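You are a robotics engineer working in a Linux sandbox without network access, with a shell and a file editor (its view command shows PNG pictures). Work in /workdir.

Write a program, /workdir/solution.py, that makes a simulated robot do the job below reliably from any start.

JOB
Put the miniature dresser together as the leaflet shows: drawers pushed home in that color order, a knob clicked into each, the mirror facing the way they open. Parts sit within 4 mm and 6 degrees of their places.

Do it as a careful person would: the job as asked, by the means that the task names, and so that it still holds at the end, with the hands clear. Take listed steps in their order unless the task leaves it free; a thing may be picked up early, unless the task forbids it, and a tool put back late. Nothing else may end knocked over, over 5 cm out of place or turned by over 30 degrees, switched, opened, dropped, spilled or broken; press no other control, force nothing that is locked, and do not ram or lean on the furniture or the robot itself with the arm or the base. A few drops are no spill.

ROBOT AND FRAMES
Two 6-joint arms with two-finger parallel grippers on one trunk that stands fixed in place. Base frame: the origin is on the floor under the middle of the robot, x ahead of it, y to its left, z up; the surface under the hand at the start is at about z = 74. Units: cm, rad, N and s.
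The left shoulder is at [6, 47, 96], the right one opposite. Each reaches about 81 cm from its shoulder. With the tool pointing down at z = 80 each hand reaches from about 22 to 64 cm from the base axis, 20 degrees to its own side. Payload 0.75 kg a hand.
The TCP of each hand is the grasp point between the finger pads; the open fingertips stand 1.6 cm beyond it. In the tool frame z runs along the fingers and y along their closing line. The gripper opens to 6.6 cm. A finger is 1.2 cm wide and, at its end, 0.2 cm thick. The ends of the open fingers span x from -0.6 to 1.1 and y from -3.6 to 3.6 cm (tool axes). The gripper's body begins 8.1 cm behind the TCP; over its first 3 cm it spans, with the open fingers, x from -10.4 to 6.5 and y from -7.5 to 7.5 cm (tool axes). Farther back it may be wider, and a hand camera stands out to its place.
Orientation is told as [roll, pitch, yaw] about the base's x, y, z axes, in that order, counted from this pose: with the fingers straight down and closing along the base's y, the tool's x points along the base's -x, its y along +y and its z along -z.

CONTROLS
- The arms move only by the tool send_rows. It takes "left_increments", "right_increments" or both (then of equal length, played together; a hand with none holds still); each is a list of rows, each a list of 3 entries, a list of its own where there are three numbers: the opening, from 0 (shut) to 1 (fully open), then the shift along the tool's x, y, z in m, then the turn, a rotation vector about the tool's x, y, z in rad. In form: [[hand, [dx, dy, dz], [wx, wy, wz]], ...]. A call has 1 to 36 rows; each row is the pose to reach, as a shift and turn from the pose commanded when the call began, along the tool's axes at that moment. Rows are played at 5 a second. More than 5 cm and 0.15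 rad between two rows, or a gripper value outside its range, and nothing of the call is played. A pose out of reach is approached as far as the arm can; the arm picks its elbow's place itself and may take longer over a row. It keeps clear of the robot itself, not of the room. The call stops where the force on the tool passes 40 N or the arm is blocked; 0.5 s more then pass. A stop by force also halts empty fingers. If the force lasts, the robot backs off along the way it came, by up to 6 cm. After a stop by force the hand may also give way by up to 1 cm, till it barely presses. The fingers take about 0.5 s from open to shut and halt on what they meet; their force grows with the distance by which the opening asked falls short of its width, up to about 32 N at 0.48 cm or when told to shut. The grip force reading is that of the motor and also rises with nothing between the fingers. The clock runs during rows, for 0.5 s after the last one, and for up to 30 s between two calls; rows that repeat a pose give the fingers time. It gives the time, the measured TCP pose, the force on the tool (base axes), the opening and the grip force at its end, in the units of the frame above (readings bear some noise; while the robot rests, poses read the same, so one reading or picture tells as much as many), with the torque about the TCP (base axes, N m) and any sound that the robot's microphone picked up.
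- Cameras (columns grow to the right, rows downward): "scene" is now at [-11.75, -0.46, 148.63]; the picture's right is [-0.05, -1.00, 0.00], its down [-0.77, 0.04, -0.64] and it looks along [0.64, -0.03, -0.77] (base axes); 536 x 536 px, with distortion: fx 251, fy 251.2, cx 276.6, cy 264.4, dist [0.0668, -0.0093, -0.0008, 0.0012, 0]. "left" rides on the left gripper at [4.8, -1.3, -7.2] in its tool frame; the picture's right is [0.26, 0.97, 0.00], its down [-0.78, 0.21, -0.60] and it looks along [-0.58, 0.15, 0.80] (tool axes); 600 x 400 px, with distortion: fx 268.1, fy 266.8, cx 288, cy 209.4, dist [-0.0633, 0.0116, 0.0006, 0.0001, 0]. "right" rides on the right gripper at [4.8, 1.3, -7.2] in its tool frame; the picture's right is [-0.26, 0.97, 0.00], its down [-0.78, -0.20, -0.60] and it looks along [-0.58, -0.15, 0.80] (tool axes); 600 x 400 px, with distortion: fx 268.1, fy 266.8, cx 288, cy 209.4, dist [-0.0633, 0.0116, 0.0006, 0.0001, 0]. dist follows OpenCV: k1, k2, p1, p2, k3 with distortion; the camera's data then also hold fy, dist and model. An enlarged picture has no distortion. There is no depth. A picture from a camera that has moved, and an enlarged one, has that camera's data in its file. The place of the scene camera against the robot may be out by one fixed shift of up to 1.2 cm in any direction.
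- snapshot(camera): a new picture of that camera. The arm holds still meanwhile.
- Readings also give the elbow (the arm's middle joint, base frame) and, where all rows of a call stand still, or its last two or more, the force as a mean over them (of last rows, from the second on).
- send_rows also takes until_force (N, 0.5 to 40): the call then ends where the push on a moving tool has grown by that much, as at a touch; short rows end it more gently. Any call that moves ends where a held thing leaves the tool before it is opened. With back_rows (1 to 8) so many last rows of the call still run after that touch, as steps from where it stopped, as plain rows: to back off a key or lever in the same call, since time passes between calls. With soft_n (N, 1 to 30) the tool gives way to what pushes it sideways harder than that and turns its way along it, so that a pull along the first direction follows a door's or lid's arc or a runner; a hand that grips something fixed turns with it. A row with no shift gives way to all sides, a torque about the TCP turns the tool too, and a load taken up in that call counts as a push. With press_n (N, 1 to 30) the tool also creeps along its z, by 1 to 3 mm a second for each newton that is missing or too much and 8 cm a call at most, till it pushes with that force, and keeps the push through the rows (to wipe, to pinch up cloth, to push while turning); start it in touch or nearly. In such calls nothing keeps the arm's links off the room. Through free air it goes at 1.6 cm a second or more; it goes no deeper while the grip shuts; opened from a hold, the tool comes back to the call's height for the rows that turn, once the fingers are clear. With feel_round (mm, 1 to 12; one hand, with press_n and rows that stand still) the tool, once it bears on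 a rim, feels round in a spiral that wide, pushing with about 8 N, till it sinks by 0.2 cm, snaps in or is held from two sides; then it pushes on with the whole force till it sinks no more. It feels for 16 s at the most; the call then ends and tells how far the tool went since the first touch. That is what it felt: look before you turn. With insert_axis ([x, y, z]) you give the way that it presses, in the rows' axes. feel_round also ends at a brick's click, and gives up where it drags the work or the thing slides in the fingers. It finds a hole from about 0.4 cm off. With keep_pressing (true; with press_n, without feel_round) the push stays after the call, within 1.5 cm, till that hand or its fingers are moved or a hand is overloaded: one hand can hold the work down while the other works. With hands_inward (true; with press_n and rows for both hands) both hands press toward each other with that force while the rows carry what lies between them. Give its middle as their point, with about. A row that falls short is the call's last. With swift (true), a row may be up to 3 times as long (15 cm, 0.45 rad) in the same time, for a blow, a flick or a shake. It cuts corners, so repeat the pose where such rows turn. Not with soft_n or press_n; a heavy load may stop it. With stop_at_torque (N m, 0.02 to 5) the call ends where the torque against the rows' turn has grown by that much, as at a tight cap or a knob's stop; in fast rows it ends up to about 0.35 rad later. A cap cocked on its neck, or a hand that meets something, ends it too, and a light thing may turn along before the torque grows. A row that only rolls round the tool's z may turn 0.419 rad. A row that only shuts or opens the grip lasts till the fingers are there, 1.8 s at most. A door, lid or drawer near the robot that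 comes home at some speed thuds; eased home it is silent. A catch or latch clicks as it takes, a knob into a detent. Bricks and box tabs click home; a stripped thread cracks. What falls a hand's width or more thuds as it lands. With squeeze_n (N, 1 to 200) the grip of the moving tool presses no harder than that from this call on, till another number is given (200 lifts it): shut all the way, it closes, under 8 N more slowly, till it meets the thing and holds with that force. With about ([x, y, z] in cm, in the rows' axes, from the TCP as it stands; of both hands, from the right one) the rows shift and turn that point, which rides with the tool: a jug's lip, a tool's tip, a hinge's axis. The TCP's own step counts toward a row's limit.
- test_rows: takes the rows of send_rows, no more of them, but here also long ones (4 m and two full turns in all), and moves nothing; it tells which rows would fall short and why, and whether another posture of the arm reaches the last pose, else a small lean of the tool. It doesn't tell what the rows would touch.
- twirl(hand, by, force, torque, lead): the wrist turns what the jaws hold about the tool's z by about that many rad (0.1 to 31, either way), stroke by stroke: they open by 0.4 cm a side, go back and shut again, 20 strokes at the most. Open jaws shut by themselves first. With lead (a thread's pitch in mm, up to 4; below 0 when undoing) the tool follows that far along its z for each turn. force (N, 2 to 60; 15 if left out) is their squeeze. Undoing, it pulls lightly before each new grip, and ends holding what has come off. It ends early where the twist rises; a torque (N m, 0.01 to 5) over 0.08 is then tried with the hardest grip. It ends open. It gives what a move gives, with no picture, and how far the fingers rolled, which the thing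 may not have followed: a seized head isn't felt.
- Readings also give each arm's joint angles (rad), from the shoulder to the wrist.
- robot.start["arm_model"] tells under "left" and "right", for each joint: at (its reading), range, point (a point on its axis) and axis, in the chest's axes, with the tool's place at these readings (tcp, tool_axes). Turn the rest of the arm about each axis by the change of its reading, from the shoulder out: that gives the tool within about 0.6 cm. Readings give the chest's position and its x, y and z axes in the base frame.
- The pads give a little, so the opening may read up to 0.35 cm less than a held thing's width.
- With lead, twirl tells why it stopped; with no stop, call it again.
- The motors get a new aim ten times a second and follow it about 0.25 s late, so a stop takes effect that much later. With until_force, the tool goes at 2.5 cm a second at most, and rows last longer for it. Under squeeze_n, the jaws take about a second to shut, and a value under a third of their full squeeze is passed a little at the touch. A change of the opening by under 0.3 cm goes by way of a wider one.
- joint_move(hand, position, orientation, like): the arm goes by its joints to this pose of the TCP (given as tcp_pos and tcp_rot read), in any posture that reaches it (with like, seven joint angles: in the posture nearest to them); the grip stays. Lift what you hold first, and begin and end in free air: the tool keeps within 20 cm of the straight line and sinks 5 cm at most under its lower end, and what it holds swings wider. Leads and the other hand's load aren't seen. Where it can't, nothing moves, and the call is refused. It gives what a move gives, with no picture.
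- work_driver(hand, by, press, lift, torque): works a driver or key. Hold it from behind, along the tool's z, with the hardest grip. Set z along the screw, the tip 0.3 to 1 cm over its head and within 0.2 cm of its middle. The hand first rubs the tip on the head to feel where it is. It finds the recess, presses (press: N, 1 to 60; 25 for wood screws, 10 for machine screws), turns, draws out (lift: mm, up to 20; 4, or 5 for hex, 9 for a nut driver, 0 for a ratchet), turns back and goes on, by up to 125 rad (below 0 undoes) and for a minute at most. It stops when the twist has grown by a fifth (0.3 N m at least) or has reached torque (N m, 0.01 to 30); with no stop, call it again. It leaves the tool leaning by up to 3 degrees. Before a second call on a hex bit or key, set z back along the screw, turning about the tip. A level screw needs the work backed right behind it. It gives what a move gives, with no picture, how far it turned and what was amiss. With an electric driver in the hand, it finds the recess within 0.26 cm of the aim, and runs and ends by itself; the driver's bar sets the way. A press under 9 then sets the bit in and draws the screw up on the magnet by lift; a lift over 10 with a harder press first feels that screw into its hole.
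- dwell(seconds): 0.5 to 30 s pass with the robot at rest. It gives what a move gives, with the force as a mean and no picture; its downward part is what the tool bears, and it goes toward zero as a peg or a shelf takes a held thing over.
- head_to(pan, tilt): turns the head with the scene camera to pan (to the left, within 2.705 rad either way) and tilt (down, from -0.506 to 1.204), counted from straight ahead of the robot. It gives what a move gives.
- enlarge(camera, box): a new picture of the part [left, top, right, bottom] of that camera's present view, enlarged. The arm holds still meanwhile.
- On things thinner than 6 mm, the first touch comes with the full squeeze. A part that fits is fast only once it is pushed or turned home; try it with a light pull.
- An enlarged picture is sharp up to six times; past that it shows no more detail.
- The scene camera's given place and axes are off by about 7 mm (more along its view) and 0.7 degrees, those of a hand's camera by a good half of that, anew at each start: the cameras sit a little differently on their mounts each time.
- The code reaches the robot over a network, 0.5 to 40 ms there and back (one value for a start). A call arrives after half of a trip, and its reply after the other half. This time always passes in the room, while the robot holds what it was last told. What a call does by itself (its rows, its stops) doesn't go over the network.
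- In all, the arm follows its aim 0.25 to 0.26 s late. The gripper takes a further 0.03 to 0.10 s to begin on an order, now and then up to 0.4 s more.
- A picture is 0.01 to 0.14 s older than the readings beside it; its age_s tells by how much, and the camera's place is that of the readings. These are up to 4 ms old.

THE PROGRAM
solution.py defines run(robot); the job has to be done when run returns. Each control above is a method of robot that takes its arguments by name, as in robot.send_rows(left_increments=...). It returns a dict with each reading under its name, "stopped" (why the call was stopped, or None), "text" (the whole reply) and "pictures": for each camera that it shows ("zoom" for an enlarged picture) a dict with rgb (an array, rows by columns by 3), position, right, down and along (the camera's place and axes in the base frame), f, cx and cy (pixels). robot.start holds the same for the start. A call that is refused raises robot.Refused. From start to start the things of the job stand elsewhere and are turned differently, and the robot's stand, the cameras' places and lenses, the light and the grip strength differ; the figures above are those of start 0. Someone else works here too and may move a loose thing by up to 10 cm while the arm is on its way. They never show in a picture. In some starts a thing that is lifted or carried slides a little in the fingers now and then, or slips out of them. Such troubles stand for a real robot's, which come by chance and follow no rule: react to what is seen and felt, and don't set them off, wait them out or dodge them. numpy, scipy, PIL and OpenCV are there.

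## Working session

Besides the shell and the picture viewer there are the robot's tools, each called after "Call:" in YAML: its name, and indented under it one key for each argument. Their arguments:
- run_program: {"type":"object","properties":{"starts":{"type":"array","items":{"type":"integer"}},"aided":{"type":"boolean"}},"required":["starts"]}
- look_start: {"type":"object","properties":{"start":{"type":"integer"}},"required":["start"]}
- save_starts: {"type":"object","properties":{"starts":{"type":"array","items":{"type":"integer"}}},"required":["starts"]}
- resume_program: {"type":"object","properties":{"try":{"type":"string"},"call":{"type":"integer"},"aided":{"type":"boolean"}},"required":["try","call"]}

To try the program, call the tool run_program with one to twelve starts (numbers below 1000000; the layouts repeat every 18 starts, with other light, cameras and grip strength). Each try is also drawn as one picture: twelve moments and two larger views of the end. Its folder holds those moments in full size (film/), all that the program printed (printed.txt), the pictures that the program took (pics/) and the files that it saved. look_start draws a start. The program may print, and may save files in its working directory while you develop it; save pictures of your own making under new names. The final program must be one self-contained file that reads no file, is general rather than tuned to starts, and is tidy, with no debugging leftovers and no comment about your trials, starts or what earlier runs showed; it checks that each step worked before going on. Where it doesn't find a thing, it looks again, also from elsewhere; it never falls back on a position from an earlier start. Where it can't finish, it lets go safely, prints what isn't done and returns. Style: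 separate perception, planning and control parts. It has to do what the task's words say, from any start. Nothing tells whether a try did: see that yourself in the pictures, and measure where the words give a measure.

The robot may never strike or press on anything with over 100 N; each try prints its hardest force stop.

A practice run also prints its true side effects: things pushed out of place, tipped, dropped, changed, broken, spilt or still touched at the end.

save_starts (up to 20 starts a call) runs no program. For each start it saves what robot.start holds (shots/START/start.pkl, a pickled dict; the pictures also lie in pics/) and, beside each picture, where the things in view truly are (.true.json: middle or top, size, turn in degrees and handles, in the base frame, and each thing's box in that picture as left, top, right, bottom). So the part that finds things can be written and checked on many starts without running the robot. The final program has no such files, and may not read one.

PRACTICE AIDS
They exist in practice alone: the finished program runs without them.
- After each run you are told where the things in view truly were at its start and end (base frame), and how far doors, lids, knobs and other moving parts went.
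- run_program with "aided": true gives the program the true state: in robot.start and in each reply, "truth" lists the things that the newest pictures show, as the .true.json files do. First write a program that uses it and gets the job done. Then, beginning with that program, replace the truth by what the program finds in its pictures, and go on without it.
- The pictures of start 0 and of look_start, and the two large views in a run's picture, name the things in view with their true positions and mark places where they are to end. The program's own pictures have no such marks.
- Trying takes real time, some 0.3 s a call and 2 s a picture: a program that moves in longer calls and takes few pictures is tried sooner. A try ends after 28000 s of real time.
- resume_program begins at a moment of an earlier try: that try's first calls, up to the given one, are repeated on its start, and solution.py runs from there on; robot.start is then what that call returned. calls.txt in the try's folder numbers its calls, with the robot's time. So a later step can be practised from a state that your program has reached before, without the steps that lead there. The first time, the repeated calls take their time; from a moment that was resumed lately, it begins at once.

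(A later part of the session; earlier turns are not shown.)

```bash
cd /workdir; cp -r src src_v11; cat src/h_job.py src/d_finding.py
```

```text
# ======================================================================================
# The job
# ======================================================================================

class Job:
    """The steps of the leaflet. The scene tells which of them are done, so each can be begun again after a setback."""

    MOST_SETBACKS = 6

    def __init__(self, robot):
        self.robot, self.worker = robot, Worker(robot)
        self.scene, self.site, self.pushed = self.worker.scene, None, set()

    def steps(self):
        """For each step: its name, whether it is done, and what does it."""
        scene, carcass = self.scene, self.scene.carcass
        shelved, topped = [shelf.under(carcass) for shelf in scene.shelves], scene.top.under(carcass)
        steps = [("get ready", self.site is not None, self.get_ready),
                 ("lay the carcass down", all(shelved) or self.carcass_at(Site.lying, 2.5), self.lay_down)]
        steps += [(f"fit shelf {k + 1}", done, partial(self.fit_shelf, k)) for k, done in enumerate(shelved)]
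        steps += [("stand the carcass up", topped or self.carcass_at(Site.standing, 3.0), self.stand_up), ("fit the top", topped, self.fit_top)]
        for drawer, local in zip(scene.drawers, DRAWER_SEATS):
            steps.append((f"fit the {drawer.name} drawer", drawer in self.pushed, partial(self.fit_drawer, drawer, local)))
        for drawer in reversed(scene.drawers):
            steps.append((f"fit the {drawer.name} drawer's knob", any(knob.under(drawer) for knob in scene.knobs), partial(self.fit_knob, drawer)))
        return steps + [("fit the mirror", scene.mirror.under(carcass), self.fit_mirror)]

    def carcass_at(self, place, reach):
        if self.site is None or self.scene.carcass not in self.scene.loose():
            return False
        distance, angle = gap(self.scene.carcass.world, place(self.site))
        return distance < reach and angle < 0.3

    def get_ready(self):
        worker = self.worker
        worker.get_ready()
        if self.scene.rack not in self.scene.known:
            raise Setback("the rack of parts is not to be found")
        for arm in worker.arms:
            worker.calibrate(arm)
        worker.seek([self.scene.carcass])
        self.site = Site.choose(self.scene, worker.arms)
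        if self.site is None:
            raise Setback("there is no room on the bench")

    def clear_site(self):
        """Move what is in the way and can be moved now."""
        worker, scene, stuck = self.worker, self.scene, []
        for _ in range(12):
            held = [arm.held for arm in worker.arms if arm.held in scene.drawers + scene.knobs]
            blockers = held or [part for part in self.site.blockers(scene, worker.arms) if part not in stuck]
            if not blockers:
                return
            try:
                worker.put_aside(blockers[0], self.site)
                worker.survey()
                stuck = []
            except NoPlan:
                stuck.append(blockers[0])

    def move_carcass(self, goals):
        self.clear_site()
        site = self.site
        stops = [Place(site.standing(site.x + along, yaw), 2.0) for along in (9, 14, 19) for yaw in np.radians(range(-150, 181, 30))]
        self.worker.put(self.worker.fetch(self.scene.carcass, goals, stops, 2.0))

    def lay_down(self):
        self.move_carcass([Place(self.site.lying(), 2.0)])

    def stand_up(self):
        site = self.site
        self.move_carcass([Place(site.standing(site.STAND_X + x, yaw), 2.0, abs(x) + 6 * abs(yaw)) for x in (0, -1, 1) for yaw in (0, -0.17, 0.17)])

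    def fit_shelf(self, index):
        self.worker.fit(self.scene.shelves[index], self.scene.carcass, SHELF_SEATS[index])

    def fit_top(self):
        self.worker.fit(self.scene.top, self.scene.carcass, TOP_SEAT)

    def fit_drawer(self, drawer, local):
        worker = self.worker
        if not drawer.under(self.scene.carcass):
            worker.start_drawer(drawer, local)
        worker.push_drawer(drawer, local)
        self.pushed.add(drawer)

    def fit_knob(self, drawer):
        worker, scene = self.worker, self.scene
        knobs = [arm.held for arm in worker.arms if arm.held] or worker.seek([knob for knob in scene.knobs if not knob.under(scene.carcass)])
        place = Seat(drawer, KNOB_SEAT, KNOB).place()
        planners = [MovePlanner(scene, worker.arms, knob) for knob in knobs]
        knob = min(planners, key=lambda planner: min(planner.effort(place), planner.effort() + 20)).part
        arm = worker.click_in(knob, drawer)
        if worker.sight_drawer(arm, drawer, Seat(scene.carcass, DRAWER_SEATS[scene.drawers.index(drawer)], drawer.shape), 0.2) > 0.25:
            self.pushed.remove(drawer)

    def fit_mirror(self):
        self.worker.fit(self.scene.mirror, self.scene.carcass, MIRROR_SEAT)

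    def attempt(self, name, step):
        """Do one step, or else count a setback."""
        worker = self.worker
        try:
            if worker.setbacks and self.site is not None:
                worker.recover()
            if self.next_step()[0] == name:
                step()
                worker.survey()
                worker.setbacks = 0
        except (Setback, self.robot.Refused) as setback:
            worker.setbacks += 1
            print(f"{name}: {setback}")

    def next_step(self):
        return next(((name, step) for name, done, step in self.steps() if not done), (None, None))

    def run(self):
        for _ in range(90):
            name, step = self.next_step()
            if name is None or self.worker.setbacks > self.MOST_SETBACKS:
                break
            self.attempt(name, step)
        left = [name for name, done, _ in self.steps() if not done]
        if left:
            with suppress(Setback, self.robot.Refused):
                self.worker.recover()
            with suppress(Setback, self.robot.Refused):
                self.worker.leave_off()
        print("Not done: " + "; ".join(left) if left else "The dresser is together.")


def run(robot):
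    Job(robot).run()


# ======================================================================================
# Perception: colours, and finding the parts
# ======================================================================================

class Palette:
    """Tells how much a colour looks like a material, with the bench top as the white balance."""

    BENCH_RGB = np.array([170.0, 152.0, 105.0])
    # For each material: (log brightness, log red/green, log green/blue) from dark to bright, and the two spreads.
    TONES = {
        BENCH: ([(4.3, 0.14, 0.42), (4.9, 0.11, 0.35), (5.15, 0.10, 0.33)], (0.025, 0.04)),
        MAHOGANY: ([(2.6, 0.7, 0.4), (3.4, 0.62, 0.59), (4.0, 0.48, 0.44), (4.55, 0.38, 0.3)], (0.06, 0.11)),
        OAK: ([(3.1, 0.4, 0.72), (4.0, 0.34, 0.79), (4.8, 0.22, 0.54), (5.1, 0.19, 0.5)], (0.035, 0.07)),
        COPPER: ([(2.4, 0.36, 0.1), (2.8, 0.72, 0.32), (3.2, 0.82, 0.64), (3.5, 0.71, 0.84), (3.9, 0.62, 0.77), (4.45, 0.47, 0.53),
                  (5.2, 0.39, 0.44)], (0.05, 0.11)),
        CREAM: ([(3.6, 0.05, 0.16), (4.2, 0.07, 0.26), (5.4, 0.03, 0.21), (5.7, 0.02, 0.16)], (0.025, 0.04)),
        GREEN: ([(3.3, -0.26, 0.46), (4.3, -0.22, 0.42), (5.4, -0.2, 0.27)], (0.035, 0.06)),
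        TEAL: ([(2.7, -0.75, 0.1), (3.8, -1.0, 0.14), (5.0, -0.82, 0.05)], (0.14, 0.06)),
        BLUE: ([(2.5, -0.2, -0.3), (3.4, -0.44, -0.39), (4.8, -0.45, -0.36)], (0.06, 0.06)),
        ROBOT: ([(2.3, 0.0, 0.07), (4.3, 0.0, 0.07)], (0.07, 0.1)),
        HOLE: ([(2.2, 0.4, 0.15), (3.9, 0.2, 0.3)], (0.5, 0.5)),
        GLASS: ([(4.3, 0.08, 0.32), (5.2, 0.0, 0.18)], (0.06, 0.1)),
        STEEL: ([(2.7, 0.05, 0.4), (5.3, 0.15, 0.4)], (0.2, 0.3)),
        UNKNOWN: ([(2.0, 0.0, 0.0), (6.0, 0.0, 0.0)], (9.0, 9.0)),
    }
    LEVELS = np.arange(2.0, 6.0, 0.05)

    def __init__(self, bench_rgb):
        self.gain = (self.BENCH_RGB / bench_rgb).astype(np.float32)
        self.table = np.zeros((len(self.TONES), len(self.LEVELS), 5), np.float32)
        for material, (knots, spreads) in self.TONES.items():
            levels, reds, greens = np.array(knots).T
            grain = 1.5 / np.exp(self.LEVELS)
            beyond = (self.LEVELS - np.clip(self.LEVELS, levels[0], levels[-1])) / 0.15
            self.table[material] = np.c_[np.interp(self.LEVELS, levels, reds), np.interp(self.LEVELS, levels, greens),
                                         np.hypot(spreads[0], grain), np.hypot(spreads[1], grain), beyond ** 2]

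    def likeness(self, colours, material, tolerance=1.0):
        logs = np.log(colours * self.gain + 8)
        level = np.clip((logs.mean(-1) - self.LEVELS[0]) / 0.05, 0, len(self.LEVELS) - 1).astype(int)
        red, green, red_spread, green_spread, beyond = np.moveaxis(self.table[material, level], -1, 0)
        miss = ((logs[..., 0] - logs[..., 1] - red) / red_spread) ** 2 + ((logs[..., 1] - logs[..., 2] - green) / green_spread) ** 2
        clipped = colours.max(-1) > 246
        miss = np.where(clipped, miss / 6, miss) + np.where(clipped & (material == CREAM), 0, beyond)
        return np.exp(-0.25 * np.maximum(miss / tolerance ** 2 - 2, 0))

    @classmethod
    def of_bench(cls, colours):
        """The palette for a set of colours of which the bench top makes up the largest part."""
        logs = np.log(colours + 8) @ np.array([[1, -1, 0], [0, 1, -1], [0.1, 0.1, 0.1]]).T
        logs, colours = (values[(logs[:, 0] > -0.05) & (logs[:, 1] > 0.1)] for values in (logs, colours))
        if len(logs) < 40:
            return None
        near = np.linalg.norm(logs[::len(logs) // 200 + 1, None] - logs, axis=2) < 0.06
        return cls(np.median(colours[near[near.sum(1).argmax()]], 0))


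def pixel_grid(low, high, step):
    return np.stack(np.meshgrid(np.arange(low[0], high[0], step), np.arange(low[1], high[1], step)), -1).astype(float)


def stitch(pictures):
    """One wide picture from enlarged pictures of the same camera."""
    f = pictures[0]["f"]
    corners = np.array([(np.array([(0, 0), p["rgb"].shape[1::-1]]) - (p["cx"], p["cy"])) * f / p["f"] for p in pictures])
    low, high = np.ceil([corners[:, 0, 0].min(), corners[:, 0, 1].max()]), np.floor([corners[:, 1, 0].max(), corners[:, 1, 1].min()])
    width, height = (high - low).astype(int)
    nearest = np.abs(np.arange(width)[:, None] + low[0] - corners[:, :, 0].mean(1)).argmin(1)
    rgb = np.zeros((height, width, 3), np.uint8)
    for k, p in enumerate(pictures):
        scale = p["f"] / f
        warp = np.c_[np.eye(2) * scale, (low + 0.5) * scale + (p["cx"] - 0.5, p["cy"] - 0.5)]
        tile = cv2.warpAffine(np.asarray(p["rgb"]), warp, (width, height), flags=cv2.INTER_CUBIC | cv2.WARP_INVERSE_MAP, borderMode=cv2.BORDER_REPLICATE)
        rgb[:, nearest == k] = tile[:, nearest == k]
    return {"rgb": rgb, "f": f, "cx": -low[0], "cy": -low[1]}


def resting(shape, up, yaw, spot, level=TABLE):
    """The pose of a shape that rests with its own direction `up` upward and its middle over the spot."""
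    rotation = turn(Z * yaw) @ frame(up, X if abs(up[0]) < 0.5 else Y)[:3, :3].T
    middle = rotation @ shape.centre
    return pose(rotation, (spot[0] - middle[0], spot[1] - middle[1], level - (shape.hull @ rotation[2]).min()))


def holder_places(holder):
    return [holder.world @ shift(x, y, HOLDER_HEIGHT) for x, y in HOLDER_HOLES]


def rack_slots(shape):
    """Where the mirror or the shelves stand in the rack, in its frame."""
    upright = shift(z=RACK_HEIGHT - SLOT_DEPTH) @ spin(Z, -np.pi / 2)
    if shape is MIRROR:
        return [shift(RACK_SLOTS[0], 0, 0.05) @ upright]
    return [shift(x, 0, DEPTH / 2) @ upright @ spin(X, -np.pi / 2) for x in RACK_SLOTS[1:]]


def sliding(node, shifts, yaw, slack=0.02, lean=0.0):
    """The freedom of a thing that rests on the bench. The standing carcass is set upright; if touched, it may lean."""
    world, jumps = node.world, [(0, 0, 0, 0, 0, way * 3.6 * yaw) for way in (-1, 1)]
    if node.shape is not CARCASS or world[2, 2] < 0.995:
        return Freedom(node, (shifts, shifts, slack), (5 * slack, 5 * slack, yaw), jumps=jumps)
    node.put(resting(CARCASS, Z, heading(world[:, 0]), world[:2, 3]))
    return Freedom(node, (shifts, shifts, slack), (5 * slack + lean, 5 * slack + lean / 2, yaw), node.world, apply(node.world, (0, LEG_Y, 0)), jumps=jumps)


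def coverage(view, body, scenery, tolerance=1.4):
    """How well the colours suit a body's visible faces, and what share of the body is in sight."""
    pixels, depths = view.project(apply(body.world, body.shape.hull))
    if depths.min() < 1:
        pixels = np.array([(0, 0), view.size])
    low, high = pixels.min(0), pixels.max(0)
    grid = pixel_grid(low, high, max(1.0, math.sqrt(np.prod(high - low) / 500))).reshape(-1, 2)
    eye, rays = view.camera.world[:3, 3], view.rays(grid)
    distance, owner, material, _ = cast(eye, rays, [body])
    whole = (owner == 0).sum()
    shown = np.flatnonzero((owner == 0) & view.inside(grid))
    shown = shown[cast(eye, rays[shown], [other for other in scenery if other is not body])[0] > distance[shown] - 0.05]
    if len(shown) < 8:
        return 0.0, 0.0
    colours = view.sample(grid[shown, None])[:, 0]
    return float(np.average(view.palette.likeness(colours, material[shown], tolerance), weights=lit(colours))), len(shown) / whole


def quality(fit, *bodies, tolerance=1.4):
    """From 0 to 1: how well edges and colours bear fitted bodies out, in the views that show enough of them."""
    scores, weights = [], []
    for view, body in itertools.product(fit.views, bodies):
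        (edges, strokes), (colours, shown) = fit.match(body, view), coverage(view, body, fit.scenery, tolerance)
        if strokes > 2.5 and shown > 0.12:
            scores.append(edges * (0.45 + 0.55 * colours))
            weights.append(strokes * shown)
    return float(np.average(scores, weights=weights)) if scores else None


class Search:
    """Looks in one view for parts whose place is not known, among the things that are."""

    FAIR, SURE = 0.62, 0.72

    def __init__(self, view, scenery):
        self.view, self.scenery = view, scenery

    def seeds(self, shape, count, near=None, reach=None):
        """Pixels with much of a shape's colour that no known thing accounts for, on the bench or near a point."""
        view, stride = self.view, 3
        grid = pixel_grid((0, 0), view.size // stride, 1) * stride + (stride - 1) / 2
        evidence = np.max([view.material_map(stride, paint) for paint in shape.paints], 0)
        evidence = evidence * (1 - view.material_map(stride, BENCH) * (view.small(stride).max(2) < 246))
        spots = view.on_level(grid.reshape(-1, 2), TABLE + min(shape.radius / 2, 7))
        ends = {body.shape: body.world[0, 3] for body in self.scenery}
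        allowed = (view.on_level(grid.reshape(-1, 2), TABLE)[:, 0] > ends[WORKTOP]) & (spots[:, 0] < ends.get(SILL, 68) + 2) & (np.abs(spots[:, 1]) < 62)
        if near is not None:
            allowed &= np.linalg.norm(spots[:, :2] - near[:2], axis=1) < reach + shape.radius
        evidence = evidence * (allowed.reshape(evidence.shape) & (evidence > 0.2))
        ids, eye = np.flatnonzero(evidence), view.camera.world[:3, 3]
        expected = cast(eye, view.rays(grid.reshape(-1, 2)[ids]), self.scenery)[2]
        suits = view.palette.likeness(view.small(stride).reshape(-1, 3)[ids], expected, 1.4)
        evidence.flat[ids] *= np.where(np.isin(expected, (UNKNOWN, BENCH)), 1, 1 - suits)
        if not evidence.any():
            return
        size = shape.radius * view.f / np.median(np.linalg.norm(spots[evidence.ravel() > 0] - eye, axis=1)) / stride
        density = cv2.GaussianBlur(evidence, (0, 0), 0.45 * size)
        if shape.radius < 3:
            density -= cv2.GaussianBlur(evidence, (0, 0), 1.6 * size)
        for _ in range(count):
            row, column = np.unravel_index(density.argmax(), density.shape)
            if density[row, column] < 0.04:
                return
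            yield grid[row, column]
            cv2.circle(density, (int(column), int(row)), int(0.9 * size) + 1, 0, -1)

    def levels(self, shape, seed):
        """The heights that a shape seen at this pixel may rest on."""
        eye = self.view.camera.world[:3, 3]
        rays = self.view.rays(seed + pixel_grid((-1, -1), (2, 2), 1).reshape(-1, 2) * 0.4 * shape.radius * self.view.f / (eye[2] - TABLE))
        distance, owner, material, normal = cast(eye, rays, self.scenery)
        heights = np.round(eye[2] + rays[:, 2] * distance, 1)[(normal[:, 2] > 0.95) & ~np.isin(material, (ROBOT, UNKNOWN, BENCH))]
        return sorted({TABLE, *(height for height in heights if (np.abs(heights - height) < 0.2).sum() > 4)})

    def poses(self, shape, seed, stances):
        """Every resting pose that puts the shape's middle on this pixel, and a knob's places in the holder."""
        for (up, period), level in itertools.product(stances, self.levels(shape, seed)):
            height = apply(resting(shape, up, 0, (0, 0), level), shape.centre)[2]
            spot = self.view.on_level(seed, height)[0]
            for yaw in range(0, max(period, 1), 15 if shape.radius > 3 else 30):
                yield resting(shape, up, math.radians(yaw), spot, level)
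        for holder in (body for body in self.scenery if shape is KNOB and body.shape is HOLDER):
            for place in holder_places(holder):
                if norm(self.view.on_level(seed, place[2, 3] + 1)[0] - place[:3, 3]) < 2.5:
                    yield place

    def plausible(self, part):
        """A factor for a fitted pose: lower where it overlaps another thing, higher in a hole of the holder."""
        others = [body for body in self.scenery if body.shape.pieces[0].material != ROBOT]
        for holder in (body for body in others if part.shape is KNOB and body.shape is HOLDER):
            if part.world[2, 2] > 0.9 and min(norm(place[:3, 3] - part.world[:3, 3]) for place in holder_places(holder)) < 0.3:
                return 1.1
        depth = Obstacles(others).distance(apply(part.world, np.vstack([part.shape.hull, part.shape.centre]))).min()
        return 1.0 if depth > -0.3 else 0.8

    def best(self, part, poses, riders=(), fits=6, extra=()):
        """Sweep the view from each pose, fit the likeliest ones, leave the part at the best and give its quality."""
        view, bodies, trials = self.view, [part, *riders], []
        scenery = self.scenery + bodies
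        for candidate in poses:
            part.put(candidate)
            size = part.shape.radius * view.f / norm(part.middle - view.camera.world[:3, 3])
            outlines = [o for o in (Outline(view, body, scenery, 70) for body in bodies) if len(o.edge) > 3]
            for score, step in sweep(outlines, 0.6 * size + 4, int(np.clip(size / 20, 1, 4)), 2) if outlines else ():
                pixel = view.project(part.middle)[0] + step
                trials.append((score, shift(*(view.on_level(pixel, part.middle[2])[0] - part.middle)) @ candidate, size))
        best = (0.0, part.world)
        for _, candidate, size in sorted(trials, key=lambda trial: -trial[0])[:fits]:
            part.put(candidate)
            reach = int(np.clip(size / 7, 4, 18))
            fit = Fit([view], bodies, [sliding(part, 0.12 * part.shape.radius, 9), *extra], scenery).run((reach, max(4, reach // 2)))
            score = np.mean([quality(fit, body) or 0.0 for body in bodies]) * self.plausible(part)
            best = max(best, (score, part.world), key=lambda entry: entry[0])
            fit.set(0 * fit.values)
        part.put(best[1])
        return best[0]

    def find(self, part, near=None, reach=None, unusual=False, tries=4):
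        """Put the part where the view shows it best; the quality of that, or 0 if it is not to be seen."""
        shape, best = part.shape, (0.0, part.world)
        stances = shape.stances if unusual else shape.stances[:shape.usual]
        for seed in self.seeds(shape, tries, near, reach):
            score = self.best(part, self.poses(shape, seed, stances), fits=5 + len(stances))
            best = max(best, (score, part.world), key=lambda entry: entry[0])
            if score > self.SURE:
                break
        part.put(best[1])
        return best[0]


CLUTTER_HEIGHT = 7.5


class Scene:
    """What is known of the things on the bench. Only the things listed in `known` have a place."""

    CELLS = np.stack(np.meshgrid(np.arange(12.5, 68), np.arange(-59.5, 60), indexing="ij"), -1)

    def __init__(self):
        self.bench, self.sill, self.rack, self.holder, self.carcass, self.top, self.mirror = (
            Frame(shift(16, 0, TABLE), None, shape) for shape in (WORKTOP, SILL, RACK, HOLDER, CARCASS, TOP, MIRROR))
        self.shelves = [Frame(np.eye(4), None, SHELF) for _ in GROOVES]
        self.drawers = [Frame(np.eye(4), None, shape) for shape in DRAWERS]
        self.knobs = [Frame(np.eye(4), None, KNOB) for _ in DRAWERS]
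        self.parts = [*self.drawers, self.carcass, self.top, self.holder, *self.shelves, self.mirror, *self.knobs]
        self.known = [self.bench]
        self.bare, self.cluttered = np.zeros((2, *self.CELLS.shape[:2]), bool)
        self.clutter = []

    def loose(self):
        """The known things that neither a hand nor the carcass holds."""
        return [part for part in self.parts if part in self.known and part.parent is None]

    def solids(self):
        """All that a hand has to keep off."""
        return self.known + self.clutter + [Frame(LEAFLETS_ON_SILL, self.sill, LEAFLETS)] * (self.sill in self.known)

    def family(self, part):
        return [body for body in self.known if body.under(part)]

    def anchors(self):
        return [body for body in self.known if body not in (self.bench, self.sill)]

    def forget(self, part):
        """The part is not where it was thought to be. What was fitted into it is kept with it."""
        part.attach(None)
        self.known = [body for body in self.known if not body.under(part)]

    def remember(self, part):
        self.known += [body for body in self.parts if body.under(part) and body not in self.known]

    def find_rack(self, view, robot):
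        """The rack with the shelves and the mirror in it; it also gives a first measure of the camera's place."""
        riders = [self.mirror, *self.shelves]
        for rider, slot in zip(riders, rack_slots(MIRROR) + rack_slots(SHELF)):
            rider.parent, rider.local = self.rack, slot
        search = Search(view, self.known + robot)
        for yaws, seed in itertools.product(((0,), range(0, 360, 15)), list(search.seeds(RACK, 5))):
            poses = [resting(RACK, Z, math.radians(yaw), view.on_level(seed, TABLE + 3)[0]) for yaw in yaws]
            if search.best(self.rack, poses, riders, 4, [Freedom(view.camera, 1, 0.7)]) > Search.FAIR:
                self.known += [self.rack, *riders, self.sill]
                self.adjust(view, robot, (14, 7))
                return True
        return False

    def adjust(self, view, robot, reaches=()):
        """Fit the scene camera's place and all resting things together."""
        bodies = self.anchors()
        freedoms = [Freedom(view.camera, 1, 0.7)] + [sliding(body, 1, 2) for body in bodies if body.parent is None]
        Fit([view], bodies, freedoms, self.known + robot).run(reaches).polish()
        self.bench.put(shift(self.rack.middle[0] - EDGE_BEFORE_RACK, 0, TABLE))
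        self.sill.put(shift(self.rack.middle[0] + SILL_BEHIND_RACK, self.rack.middle[1], TABLE))

    def check(self, view, robot):
        """Follow the loose parts that have shifted a little, and forget those that the view shows to be gone."""
        for part in self.loose():
            scenery, bodies = self.known + robot, self.family(part)
            if coverage(view, part, [body for body in scenery if not body.under(part)])[1] < 0.3:
                continue
            fit = Fit([view], bodies, [sliding(part, 0.3, 2, 0.03)], scenery).solve()
            score = quality(fit, *bodies)
            if score is None or score < Search.FAIR - 0.1:
                fit.set(0 * fit.values)
                if score is not None:
                    self.forget(part)

    def search(self, view, robot, parts=None, unusual=False):
        """Look for the missing parts; those in front first, as they hide the others."""
        for needed in (Search.SURE, Search.FAIR):
            hopeless = set()
            for part in parts or self.parts:
                if part not in self.known and part.parent is None and part.shape not in hopeless:
                    before = part.world
                    if Search(view, self.known + robot).find(part, unusual=unusual) > needed:
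                        self.remember(part)
                    else:
                        part.put(before)
                        hopeless.add(part.shape)

    def map_bench(self, view, robot):
        """Note where the bench is bare or bears a part that can be taken away, and where other things lie on it."""
        points, grid = np.insert(self.CELLS, 2, TABLE, -1), self.bare.shape
        pixels, eye = view.project(points)[0], view.camera.world[:3, 3]
        open_bench = (cast(eye, unit(points - eye).reshape(-1, 3), self.known + robot)[2] == BENCH).reshape(grid)
        shown = cv2.erode((open_bench & view.inside(pixels)).astype(np.uint8), np.ones((3, 3))).astype(bool)
        colours = view.sample(pixels)
        wooden = view.palette.likeness(colours, BENCH, 2.5) > 0.4
        logs, bright = np.log(colours + 8), (colours * view.palette.gain / Palette.BENCH_RGB).mean(-1) > 0.55
        counted = (shown & wooden & bright).astype(np.float32)[..., None]
        miss = logs - cv2.blur(logs * counted, (15, 15)) / (cv2.blur(counted, (15, 15))[..., None] + 1e-6)
        plain = wooden & (np.abs(miss[..., 0] - miss[..., 2]) < 0.13) & (np.abs(miss.mean(-1)) < 0.2)
        covered = Obstacles([part for part in self.loose() if part is not self.holder]).distance(points + 0.5 * Z) < 2.5
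        self.bare |= (shown & wooden) | covered
        front, right = ((self.bare.mean(axis) > 0.3).argmax() + 3 for axis in (1, 0))
        on_bench = (self.CELLS >= self.CELLS[front, right]).all(-1) & (points[..., 0] < self.sill.world[0, 3] - 2)
        self.cluttered = np.where(shown, ~plain & on_bench, self.cluttered) & ~covered
        self.clutter = []
        patches = cv2.morphologyEx(self.cluttered.astype(np.uint8), cv2.MORPH_CLOSE, np.ones((3, 3), np.uint8))
        for column, row, columns, rows, area in cv2.connectedComponentsWithStats(patches)[2][1:]:
            if area > max(5, rows * columns / 5) and min(rows, columns) > 2:
                patch = block((0, rows), (0, columns), (0, min(CLUTTER_HEIGHT, max(rows, columns))), UNKNOWN)
                self.clutter.append(Frame(shift(*self.CELLS[row, column] - 0.5, TABLE), None, Shape("clutter", [patch])))

    def room_at(self, points):
        """How far these points are, in plan, from anything that is not known to be bare bench."""
        room = cv2.distanceTransform(np.pad(self.bare & (Obstacles(self.clutter).distance(np.insert(self.CELLS, 2, TABLE, -1)) > 0), 1).astype(np.uint8), cv2.DIST_L2, 5) - 0.5
        cells = np.clip(np.rint(points[..., :2] - self.CELLS[0, 0]).astype(int) + 1, 0, np.array(room.shape) - 1)
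        return room[cells[..., 0], cells[..., 1]]
```

```bash
cd /workdir; cat src/g_skills.py
```

```text
# ======================================================================================
# Control: taking, carrying and fitting parts
# ======================================================================================

class Worker:
    """The skills that the job is made of. Each one checks its result and raises a Setback if that is wrong."""

    PARK = (26.0, 41.0, 110.0)

    def __init__(self, robot):
        self.scene = Scene()
        self.arms = [Arm(robot, side) for side in ("left", "right")]
        self.eyes = Eyes(robot, self.scene, self.arms)
        self.setbacks = 0

    def other(self, arm):
        return self.arms[arm is self.arms[0]]

    def space(self, arm, width=None, part=None, tool=None, ignore=()):
        """The room for an arm that holds what it holds now, or else this part with the tool at this pose."""
        part = part or arm.held
        carried = self.scene.family(part) if part else []
        load = apply(inverse(arm.tool if tool is None else tool), skin(carried)) if carried else None
        bodies = [body for body in self.scene.solids() if body not in carried and body not in ignore]
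        return Space(arm.model, bodies, max(arm.width, arm.opening) if width is None else width, self.other(arm).balls(), load)

    def travel(self, arm, posture):
        path = self.space(arm).route(arm.q, posture, (2.5, 1.3, 0.6, 0.0))
        if path is None:
            raise Setback(f"no free way for the {arm.side} arm")
        arm.refuge = None
        arm.follow(path[1:])

    def go(self, arm, tool):
        posture, reached = arm.model.solve(tool)
        if not reached:
            raise Setback(f"a pose is out of the {arm.side} arm's reach")
        self.travel(arm, posture)

    def park(self, arm):
        posture = arm.motors.solve(pose(TOOL_DOWN, np.multiply(self.PARK, (1, -arm.motors.sign, 1))))[0]
        if np.abs(posture - arm.q).max() > 0.08:
            self.travel(arm, posture)

    def survey(self):
        for arm in self.arms:
            self.park(arm)
        self.eyes.survey()

    def get_ready(self):
        self.eyes.face_bench()
        for arm in self.arms:
            arm.synchronise()
        self.survey()

    def calibrate(self, arm):
        """Look at the things on this arm's side from some postures, each time the least certain one."""
        self.eyes.find_fingers(arm)
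        middles = np.array([body.middle for body in self.scene.anchors() if body.shape.radius > 3])
        target = middles[np.argsort(middles[:, 1] * arm.model.sign)[:5]].mean(0)
        seen, tried = self.eyes.look(arm) is not None, [arm.q]
        for _ in range(7):
            postures = viewpoints(self.space(arm), arm.mount, target, (24, 30))[:120]
            worth = [math.sqrt(np.trace(arm.model.covariance(q)[3:, 3:])) * min(1, np.abs(q - tried).max(1).min())
                     / (4 + norm(q - arm.q)) for q in postures]
            self.travel(arm, postures[np.argmax(worth)])
            tried.append(arm.q)
            seen += self.eyes.look(arm) is not None
            if seen >= 4:
                return self.park(arm)
        raise Setback(f"the {arm.side} hand's camera does not make out the parts")

    def seek(self, parts):
        """Make sure that the place of one of these parts is known; if need be, look from over each end of the bench."""
        def found():
            return [part for part in parts if part in self.scene.known]

        if not found():
            self.survey()
        far = self.scene.sill.world[0, 3] - 4
        for arm, x, y in itertools.product(self.arms, (far, far - 22), (4, 20, 36)):
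            if found():
                break
            self.park(self.other(arm))
            target = np.array([x, -arm.model.sign * y, TABLE])
            for posture in viewpoints(self.space(arm), arm.mount, target, (22, 28))[:1]:
                self.travel(arm, posture)
                self.eyes.search_by_hand(arm, parts)
        if not found():
            raise Setback(f"the {parts[0].name} is not to be found")
        return found()

    def recover(self):
        """After a setback: come clear of the work, keep hold of a light part, and look at everything anew."""
        for arm in self.arms:
            with suppress(Setback):
                if arm.held:
                    self.check_hold(arm)
            if arm.held is self.scene.carcass:
                arm.refuge = shift(z=TABLE - apply(arm.held.world, CARCASS.hull)[:, 2].min()) @ arm.tool
                arm.withdraw()
                self.let_go(arm)
            elif arm.grip and not arm.held:
                self.open_up(arm)
            arm.withdraw()
            arm.synchronise()
        self.survey()

    def leave_off(self):
        """Put back what the hands hold, and bring them clear."""
        for arm in self.arms:
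            if part := arm.held:
                self.put(self.plan(part, self.stops(part)))
            self.park(arm)

    # ---- taking and setting down

    def stops(self, part, site=None):
        """Where a part can be put down for a while."""
        places = free_seats(self.scene, part) if part.shape in (KNOB, SHELF, MIRROR) else []
        return places if part.shape in (SHELF, MIRROR) else places + free_places(self.scene, part, self.setbacks, site)

    def plan(self, part, goals, stops=(), lift=3.0):
        """The best move for which the arm has room on the way."""
        holding = [arm for arm in self.arms if arm.held is part]
        if holding:
            planner = MovePlanner(self.scene, holding, part, [Grip(inverse(part.local), holding[0].width, holding[0].grip.opening, 0)])
            moves = itertools.chain(planner.onward(goals, True), planner.onward(stops, False))
        else:
            moves = MovePlanner(self.scene, self.arms, part).moves(goals, stops, lift, self.setbacks)
        for move in itertools.islice(moves, 40):
            arm, tool = move.arm, move.start @ move.grip.tool
            space = self.space(arm, move.grip.width, part, tool, [self.scene.bench] * (part is self.scene.carcass))
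            if part is self.scene.carcass:
                way = swing(space, part.shape.hull, move.grip, move.start, move.end)
            else:
                ends = arm.model.solve(np.array([shift(z=lift) @ tool, move.place.lift @ move.end @ move.grip.tool]))[0]
                way = space.route(*ends)
            if way is not None:
                return move
        raise NoPlan(f"no way to move the {part.name}")

    def sight(self, arm, part, shifts=0.5, yaw=4, close=None):
        """Measure a resting part's place with the hand's camera."""
        if self.eyes.look(arm, [sliding(part, shifts, yaw)], close) is None:
            raise Setback(f"the {part.name} is not where it was thought to be")

    def in_hand(self, arm, scale=1.0):
        """The freedom of a part between the pads, where it may also have slid or swung."""
        down = -arm.tool[2, :3] * (1, 0, 1)
        jumps = [(*slide, 0, 0, 0) for slide in (0.7 * down, 1.4 * down, 0.7 * Z, -0.7 * Z)] + [(0, 0, 0, 0, swing, 0) for swing in (12, -12, 24, -24, 36, -36)]
        return Freedom(arm.held, np.array([0.25, 0.05, 0.25]) * scale, np.array([1.5, 4, 1.5]) * scale, arm.tool, apply(arm.tool, PINCH), jumps=jumps)

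    def pinch(self, arm, part, grip, base):
        """Close the fingers on a part, which is or rides on a base that rests on the bench."""
        arm.opening = grip.opening
        self.go(arm, part.world @ grip.tool @ shift(z=-BACK_OFF))
        self.sight(arm, base)
        if gap(arm.tool, part.world @ grip.tool @ shift(z=-BACK_OFF))[0] > 0.4:
            arm.straight(part.world @ grip.tool @ shift(z=0.7 - BACK_OFF))
            self.sight(arm, base, 0.2, 2)
        arm.refuge = arm.tool
        arm.straight(part.world @ grip.tool, 1.2)
        arm.set_fingers(0)
        arm.grip, arm.pinched = grip, arm.width
        if not max(grip.width - 0.4, grip.width / 3) < arm.width < 1.1 * grip.width + 0.3:
            raise Setback(f"the fingers missed the {part.name}")

    def take(self, part, move):
        arm, grip = move.arm, move.grip
        part.put(move.start)
        self.park(self.other(arm))
        self.pinch(arm, part, grip, part)
        error = difference(inverse(arm.tool) @ part.world @ grip.tool, np.eye(4)) * (1, 0, 1, 0, 1, 0)
        arm.held, arm.refuge = part, shift(z=3) @ arm.tool
        part.parent, part.local = arm.hand, moved(np.eye(4), error) @ inverse(grip.tool)

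    def check_hold(self, arm):
        if arm.width < max(arm.pinched - 1.0, 0.4 * arm.pinched):
            part, arm.held, arm.servos.load = arm.held, None, 0.0
            self.scene.forget(part)
            raise Setback(f"the {part.name} slipped out of the fingers")

    def carry(self, arm, move, lift=3.0):
        """Lift the held part and bring it over its place."""
        arm.straight(shift(z=lift) @ arm.tool, 1.2)
        self.check_hold(arm)
        self.go(arm, move.place.lift @ move.end @ inverse(arm.held.local))
        arm.refuge = arm.tool
        self.check_hold(arm)

    def open_up(self, arm):
        arm.set_fingers(arm.grip.opening)
        arm.grip, arm.refuge = None, arm.tool @ shift(z=-BACK_OFF)
        arm.withdraw(1.5)

    def let_go(self, arm, parent=None):
        part, arm.held, arm.servos.load = arm.held, None, 0.0
        part.attach(parent)
        self.open_up(arm)
        return part

    def lower(self, arm, world, press=0.15):
        """Bring the held part straight to a pose, and the aim a little farther down."""
        arm.straight(shift(z=-press) @ world @ inverse(arm.held.local), 0.8, free=False)

    def set_down(self, arm, move):
        self.eyes.look(arm, [self.in_hand(arm)])
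        self.lower(arm, move.end)
        part = self.let_go(arm)
        part.put(move.end)
        self.sight(arm, part)

    def swing_carcass(self, arm, move):
        carcass = arm.held
        arm.servos.load = 0.35 + 0.04 * (len(self.scene.family(carcass)) - 1)
        arm.model.loosen(2)
        space = self.space(arm, ignore=[self.scene.bench])
        poses = swing(space, carcass.shape.hull, move.grip, carcass.world, move.end)
        if poses is None:
            raise Setback("no room to turn the carcass")
        arm.through(poses @ inverse(carcass.local))
        self.check_hold(arm)
        for scale in (1.5, 0.4):
            self.eyes.look(arm, [self.in_hand(arm, scale)], close=apply(carcass.world, carcass.shape.hull))
            arm.straight(shift(z=1.0) @ move.end @ inverse(carcass.local), 0.8, free=False)
        self.lower(arm, move.end, 0.3)
        self.let_go(arm).put(move.end)
        self.sight(arm, carcass, 0.7, 4, apply(carcass.world, carcass.shape.hull))

    def fetch(self, part, goals, stops=(), lift=3.0):
        """Take the part in a grip that suits one of the goals, after changes of grip at the stops if need be."""
        for _ in range(4):
            self.seek([part])
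            move = self.plan(part, goals, stops, lift)
            if move.arm.held is not part:
                self.take(part, move)
            if move.last:
                return move
            self.put(move)
            self.survey()
        raise Setback(f"too many changes of grip on the {part.name}")

    def put(self, move):
        arm, base = move.arm, move.place.base
        if arm.held is self.scene.carcass:
            return self.swing_carcass(arm, move)
        self.carry(arm, move)
        if base is None:
            return self.set_down(arm, move)
        seat = Seat(base, inverse(base.world) @ move.place.world, arm.held.shape, move.twin)
        self.enter(arm, seat)
        self.press_home(arm, seat, press=0.1)
        self.let_go(arm).put(seat.pose(0))

    # ---- fitting parts together

    def sight_seat(self, arm, seat, scale=1.0):
        """Measure the held part against its seat."""
        part = arm.held
        around = np.vstack([apply(world, part.shape.hull) for world in (part.world, seat.pose(0))])
        wide = np.vstack([around, apply(seat.base.world, seat.base.shape.hull)]) if part.shape.radius < 6 else around
        freedoms = [self.in_hand(arm, scale), sliding(seat.base, 0.3 * scale, 2 * scale, 0.04, 0.6)]
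        if seat.frame.parent is not seat.base:
            freedoms.append(Freedom(seat.frame.parent, (0.08, 0.08, 0.04), 0.3, seat.base.world))
        if self.eyes.look(arm, freedoms, wide, around if part.shape is KNOB else None) is None:
            raise Setback(f"the {part.name} and its seat are not where they were thought to be")
        return seat.offset(part)

    def guide(self, arm, seat, way):
        """Lead the held part through poses, or offsets from its seat, in touch with other things."""
        poses = np.array([seat.pose(*step) if isinstance(step, tuple) else step for step in way])
        return arm.through(shift(*seat.allowance) @ poses @ inverse(arm.held.local), free=False)

    def align(self, arm, seat, offsets):
        """Bring the held part near to a pose before its seat, and measure it there."""
        part = arm.held
        for k in range(3):
            self.sight_seat(arm, seat, 0.3 if k else 1.0)
            aim = seat.pose(*offsets)
            if gap(aim @ seat.tip, part.world @ seat.tip)[0] < 0.45:
                return
            self.guide(arm, seat, line(part.world, aim, 0.5, 0.03))

    def steer(self, arm, seat, offsets):
        """Run the held part up to a pose before its seat. If the readings show a miss, back off and allow for it."""
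        part, aim = arm.held, seat.pose(*offsets)
        for k in range(4):
            if k:
                self.guide(arm, seat, [seat.pose(offsets[0] + height, *offsets[1:]) for height in (0.3, 0.7)])
            self.guide(arm, seat, line(part.world, aim, 0.25, 0.02))
            miss = ((part.world - aim) @ seat.tip)[:3, 3]
            miss -= seat.out * (seat.out @ miss)
            if norm(miss) < 0.08 or k == 3:
                return
            seat.allowance -= 0.8 * miss * min(1, 0.25 / norm(miss))

    def room_for_hand(self, arm, seat, heights):
        """How far the open hand would be from other things with the held part at these heights over its seat."""
        postures = arm.model.solve(np.array([seat.pose(height) for height in heights]) @ inverse(arm.held.local))[0]
        rooms = Space(arm.model, self.scene.family(seat.base), arm.grip.opening).clearance(postures)
        return np.where(np.isfinite(strain(arm.model, postures, 0.1)), rooms, -np.inf)

    def advance(self, arm, seat, way, point):
        """Lead the held part along a way, and see whether this point along its width is then inside."""
        self.guide(arm, seat, way)
        seat.allowance *= 0
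        with suppress(Setback):
            offset = self.sight_seat(arm, seat, 0.5)
            return offset[2] - point * offset[4] < seat.inside

    def enter(self, arm, seat):
        """Get the held part's tip into the mouth of its seat."""
        part = arm.held
        for attempt in range(len(seat.AIMS)):
            far, near, stages = seat.way_in(attempt)
            self.align(arm, seat, far)
            last, needed = (seat.release + 0.45, 0.1) if seat.release else (0, -0.3)
            if self.room_for_hand(arm, seat, [far[0], last]).min() < needed:
                raise Setback(f"the {part.name} has shifted in the fingers")
            self.steer(arm, seat, near)
            if all(self.advance(arm, seat, *stage) for stage in stages):
                return
            self.guide(arm, seat, line(part.world, shift(*(2.0 * seat.out)) @ part.world, 0.5))
        raise Setback(f"the {part.name} does not go in")

    def press_home(self, arm, seat, height=0.0, press=0.5):
        """Slide the held part down to a height over its seat, and put the aim a little lower."""
        now = seat.offset(arm.held)[2]
        self.guide(arm, seat, [(h,) for h in np.r_[np.arange(now - 0.5, height + 0.5, -0.7), np.arange(min(now, height + 0.5), height - press, -0.2), height - press]])
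        if press:
            self.guide(arm, seat, [(height,)])

    def bring(self, part, base, local):
        """Take a part and bring it before its seat on the base."""
        move = self.fetch(part, [Seat(base, local, part.shape).place()], self.stops(part))
        self.carry(move.arm, move)
        return move.arm, Seat(base, local, part.shape, move.twin)

    def put_aside(self, part, site):
        """Bring a drawer or a knob off the site."""
        self.put(self.fetch(part, self.stops(part, site), self.stops(part)))

    def fit(self, part, base, local):
        """Take a part, put it into its seat on the base and let go."""
        arm, seat = self.bring(part, base, local)
        self.enter(arm, seat)
        self.press_home(arm, seat)
        if self.sight_seat(arm, seat, 0.5)[2] > 0.25:
            raise Setback(f"the {part.name} does not go home")
        self.let_go(arm, base).local = seat.frame.local

    def start_drawer(self, drawer, local):
        """Put a drawer into its bay as far as the fingers allow, and let go."""
        arm, seat = self.bring(drawer, self.scene.carcass, local)
        self.enter(arm, seat)
        heights = np.arange(seat.release + 0.3, 2.9, -0.1)
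        room = self.room_for_hand(arm, seat, heights)
        self.press_home(arm, seat, heights[max(0, np.minimum.accumulate(room > 0.2).sum() - 1)], 0.0)
        height = self.sight_seat(arm, seat, 0.5)[2]
        if height > seat.release + 0.5:
            raise Setback(f"the {drawer.name} drawer sticks")
        droop = np.interp(height, (3.6, 4.0, 5.6), (0, 0.13, 0.19))
        self.let_go(arm, seat.base).local = local @ shift(z=-2) @ spin(X, droop) @ shift(0, -height, 2)

    def sight_drawer(self, arm, drawer, seat, spread):
        """How far a drawer stands out of its bay."""
        carcass = seat.base
        loose = Freedom(drawer, (0.1, spread, 0.12), (0.3 + 3 * spread, 0.3, 0.5 + spread), carcass.world)
        if self.eyes.look(arm, [loose, sliding(carcass, 0.3, 2)], apply(carcass.world, CARCASS.hull)) is None:
            raise Setback(f"the {drawer.name} drawer is not where it was thought to be")
        return seat.offset(drawer)[2]

    def push_drawer(self, drawer, local):
        """Push a drawer home with the shut fingers. They wiggle at the end, so that its front does not catch."""
        seat = Seat(self.scene.carcass, local, drawer.shape)
        height = seat.offset(drawer)[2]
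        pokes = MovePlanner(self.scene, self.arms, drawer, drawer_pokes()).touches(Place(seat.pose(0), height + 2.5, 0, seat.out))
        for arm, poke in pokes[self.setbacks:][:1]:
            self.park(self.other(arm))
            arm.opening = 0.0
            self.go(arm, seat.pose(height + 2.5) @ poke.tool)
            height, arm.refuge = self.sight_drawer(arm, drawer, seat, 0.5), arm.tool
            for wiggle in (0.1, 0.25, 0.35):
                way = [seat.pose(h, 0, -0.12 * max(h - 2.5, 0)) for h in np.arange(height + 1.0, 1.3, -0.5)]
                way += [seat.pose(h, wiggle * (1, 1, -1, -1)[k % 4]) for k, h in enumerate(np.arange(1.3, -0.45, -0.1))] + [seat.pose(-0.45)]
                arm.straight(way[0] @ poke.tool)
                arm.through(np.array(way) @ poke.tool, free=False)
                arm.straight(seat.pose(3.0) @ poke.tool, 1.0, free=False)
                drawer.local = local @ shift(y=-0.3)
                height = self.sight_drawer(arm, drawer, seat, 0.4)
                if height < 0.25:
                    drawer.local = local
                    return
        raise Setback(f"the {drawer.name} drawer does not go home")

    def steady(self, arm):
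        """Hold the dresser by its top and press it onto the bench."""
        top, room = self.scene.top, self.space(arm, 4.2)
        for _, grip in MovePlanner(self.scene, [arm], top).touches(Place(top.world, 3.0)):
            if Space(arm.model, [], 4.2, room.other).clearance(arm.model.solve((top.world @ grip.tool)[None])[0])[0] > 2:
                self.pinch(arm, top, grip, self.scene.carcass)
                return arm.straight(shift(z=-0.5) @ arm.tool, 0.3, free=False)
        raise Setback("no room to hold the dresser")

    def click_in(self, knob, drawer):
        """Press a knob into a drawer till it snaps, while the other hand holds the dresser."""
        arm, seat = self.bring(knob, drawer, KNOB_SEAT)
        helper, snaps = self.other(arm), arm.snaps
        self.steady(helper)
        self.enter(arm, seat)
        for height in np.arange(-0.3, -2.0, -0.3):
            if arm.snaps > snaps or self.guide(arm, seat, [(height + 0.15,), (height,)]):
                break
        arm.follow([arm.q], free=False)
        if arm.snaps == snaps:
            raise Setback(f"the knob does not click into the {drawer.name} drawer")
        self.let_go(arm, drawer).local = seat.frame.local
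        self.open_up(helper)
        return arm
```

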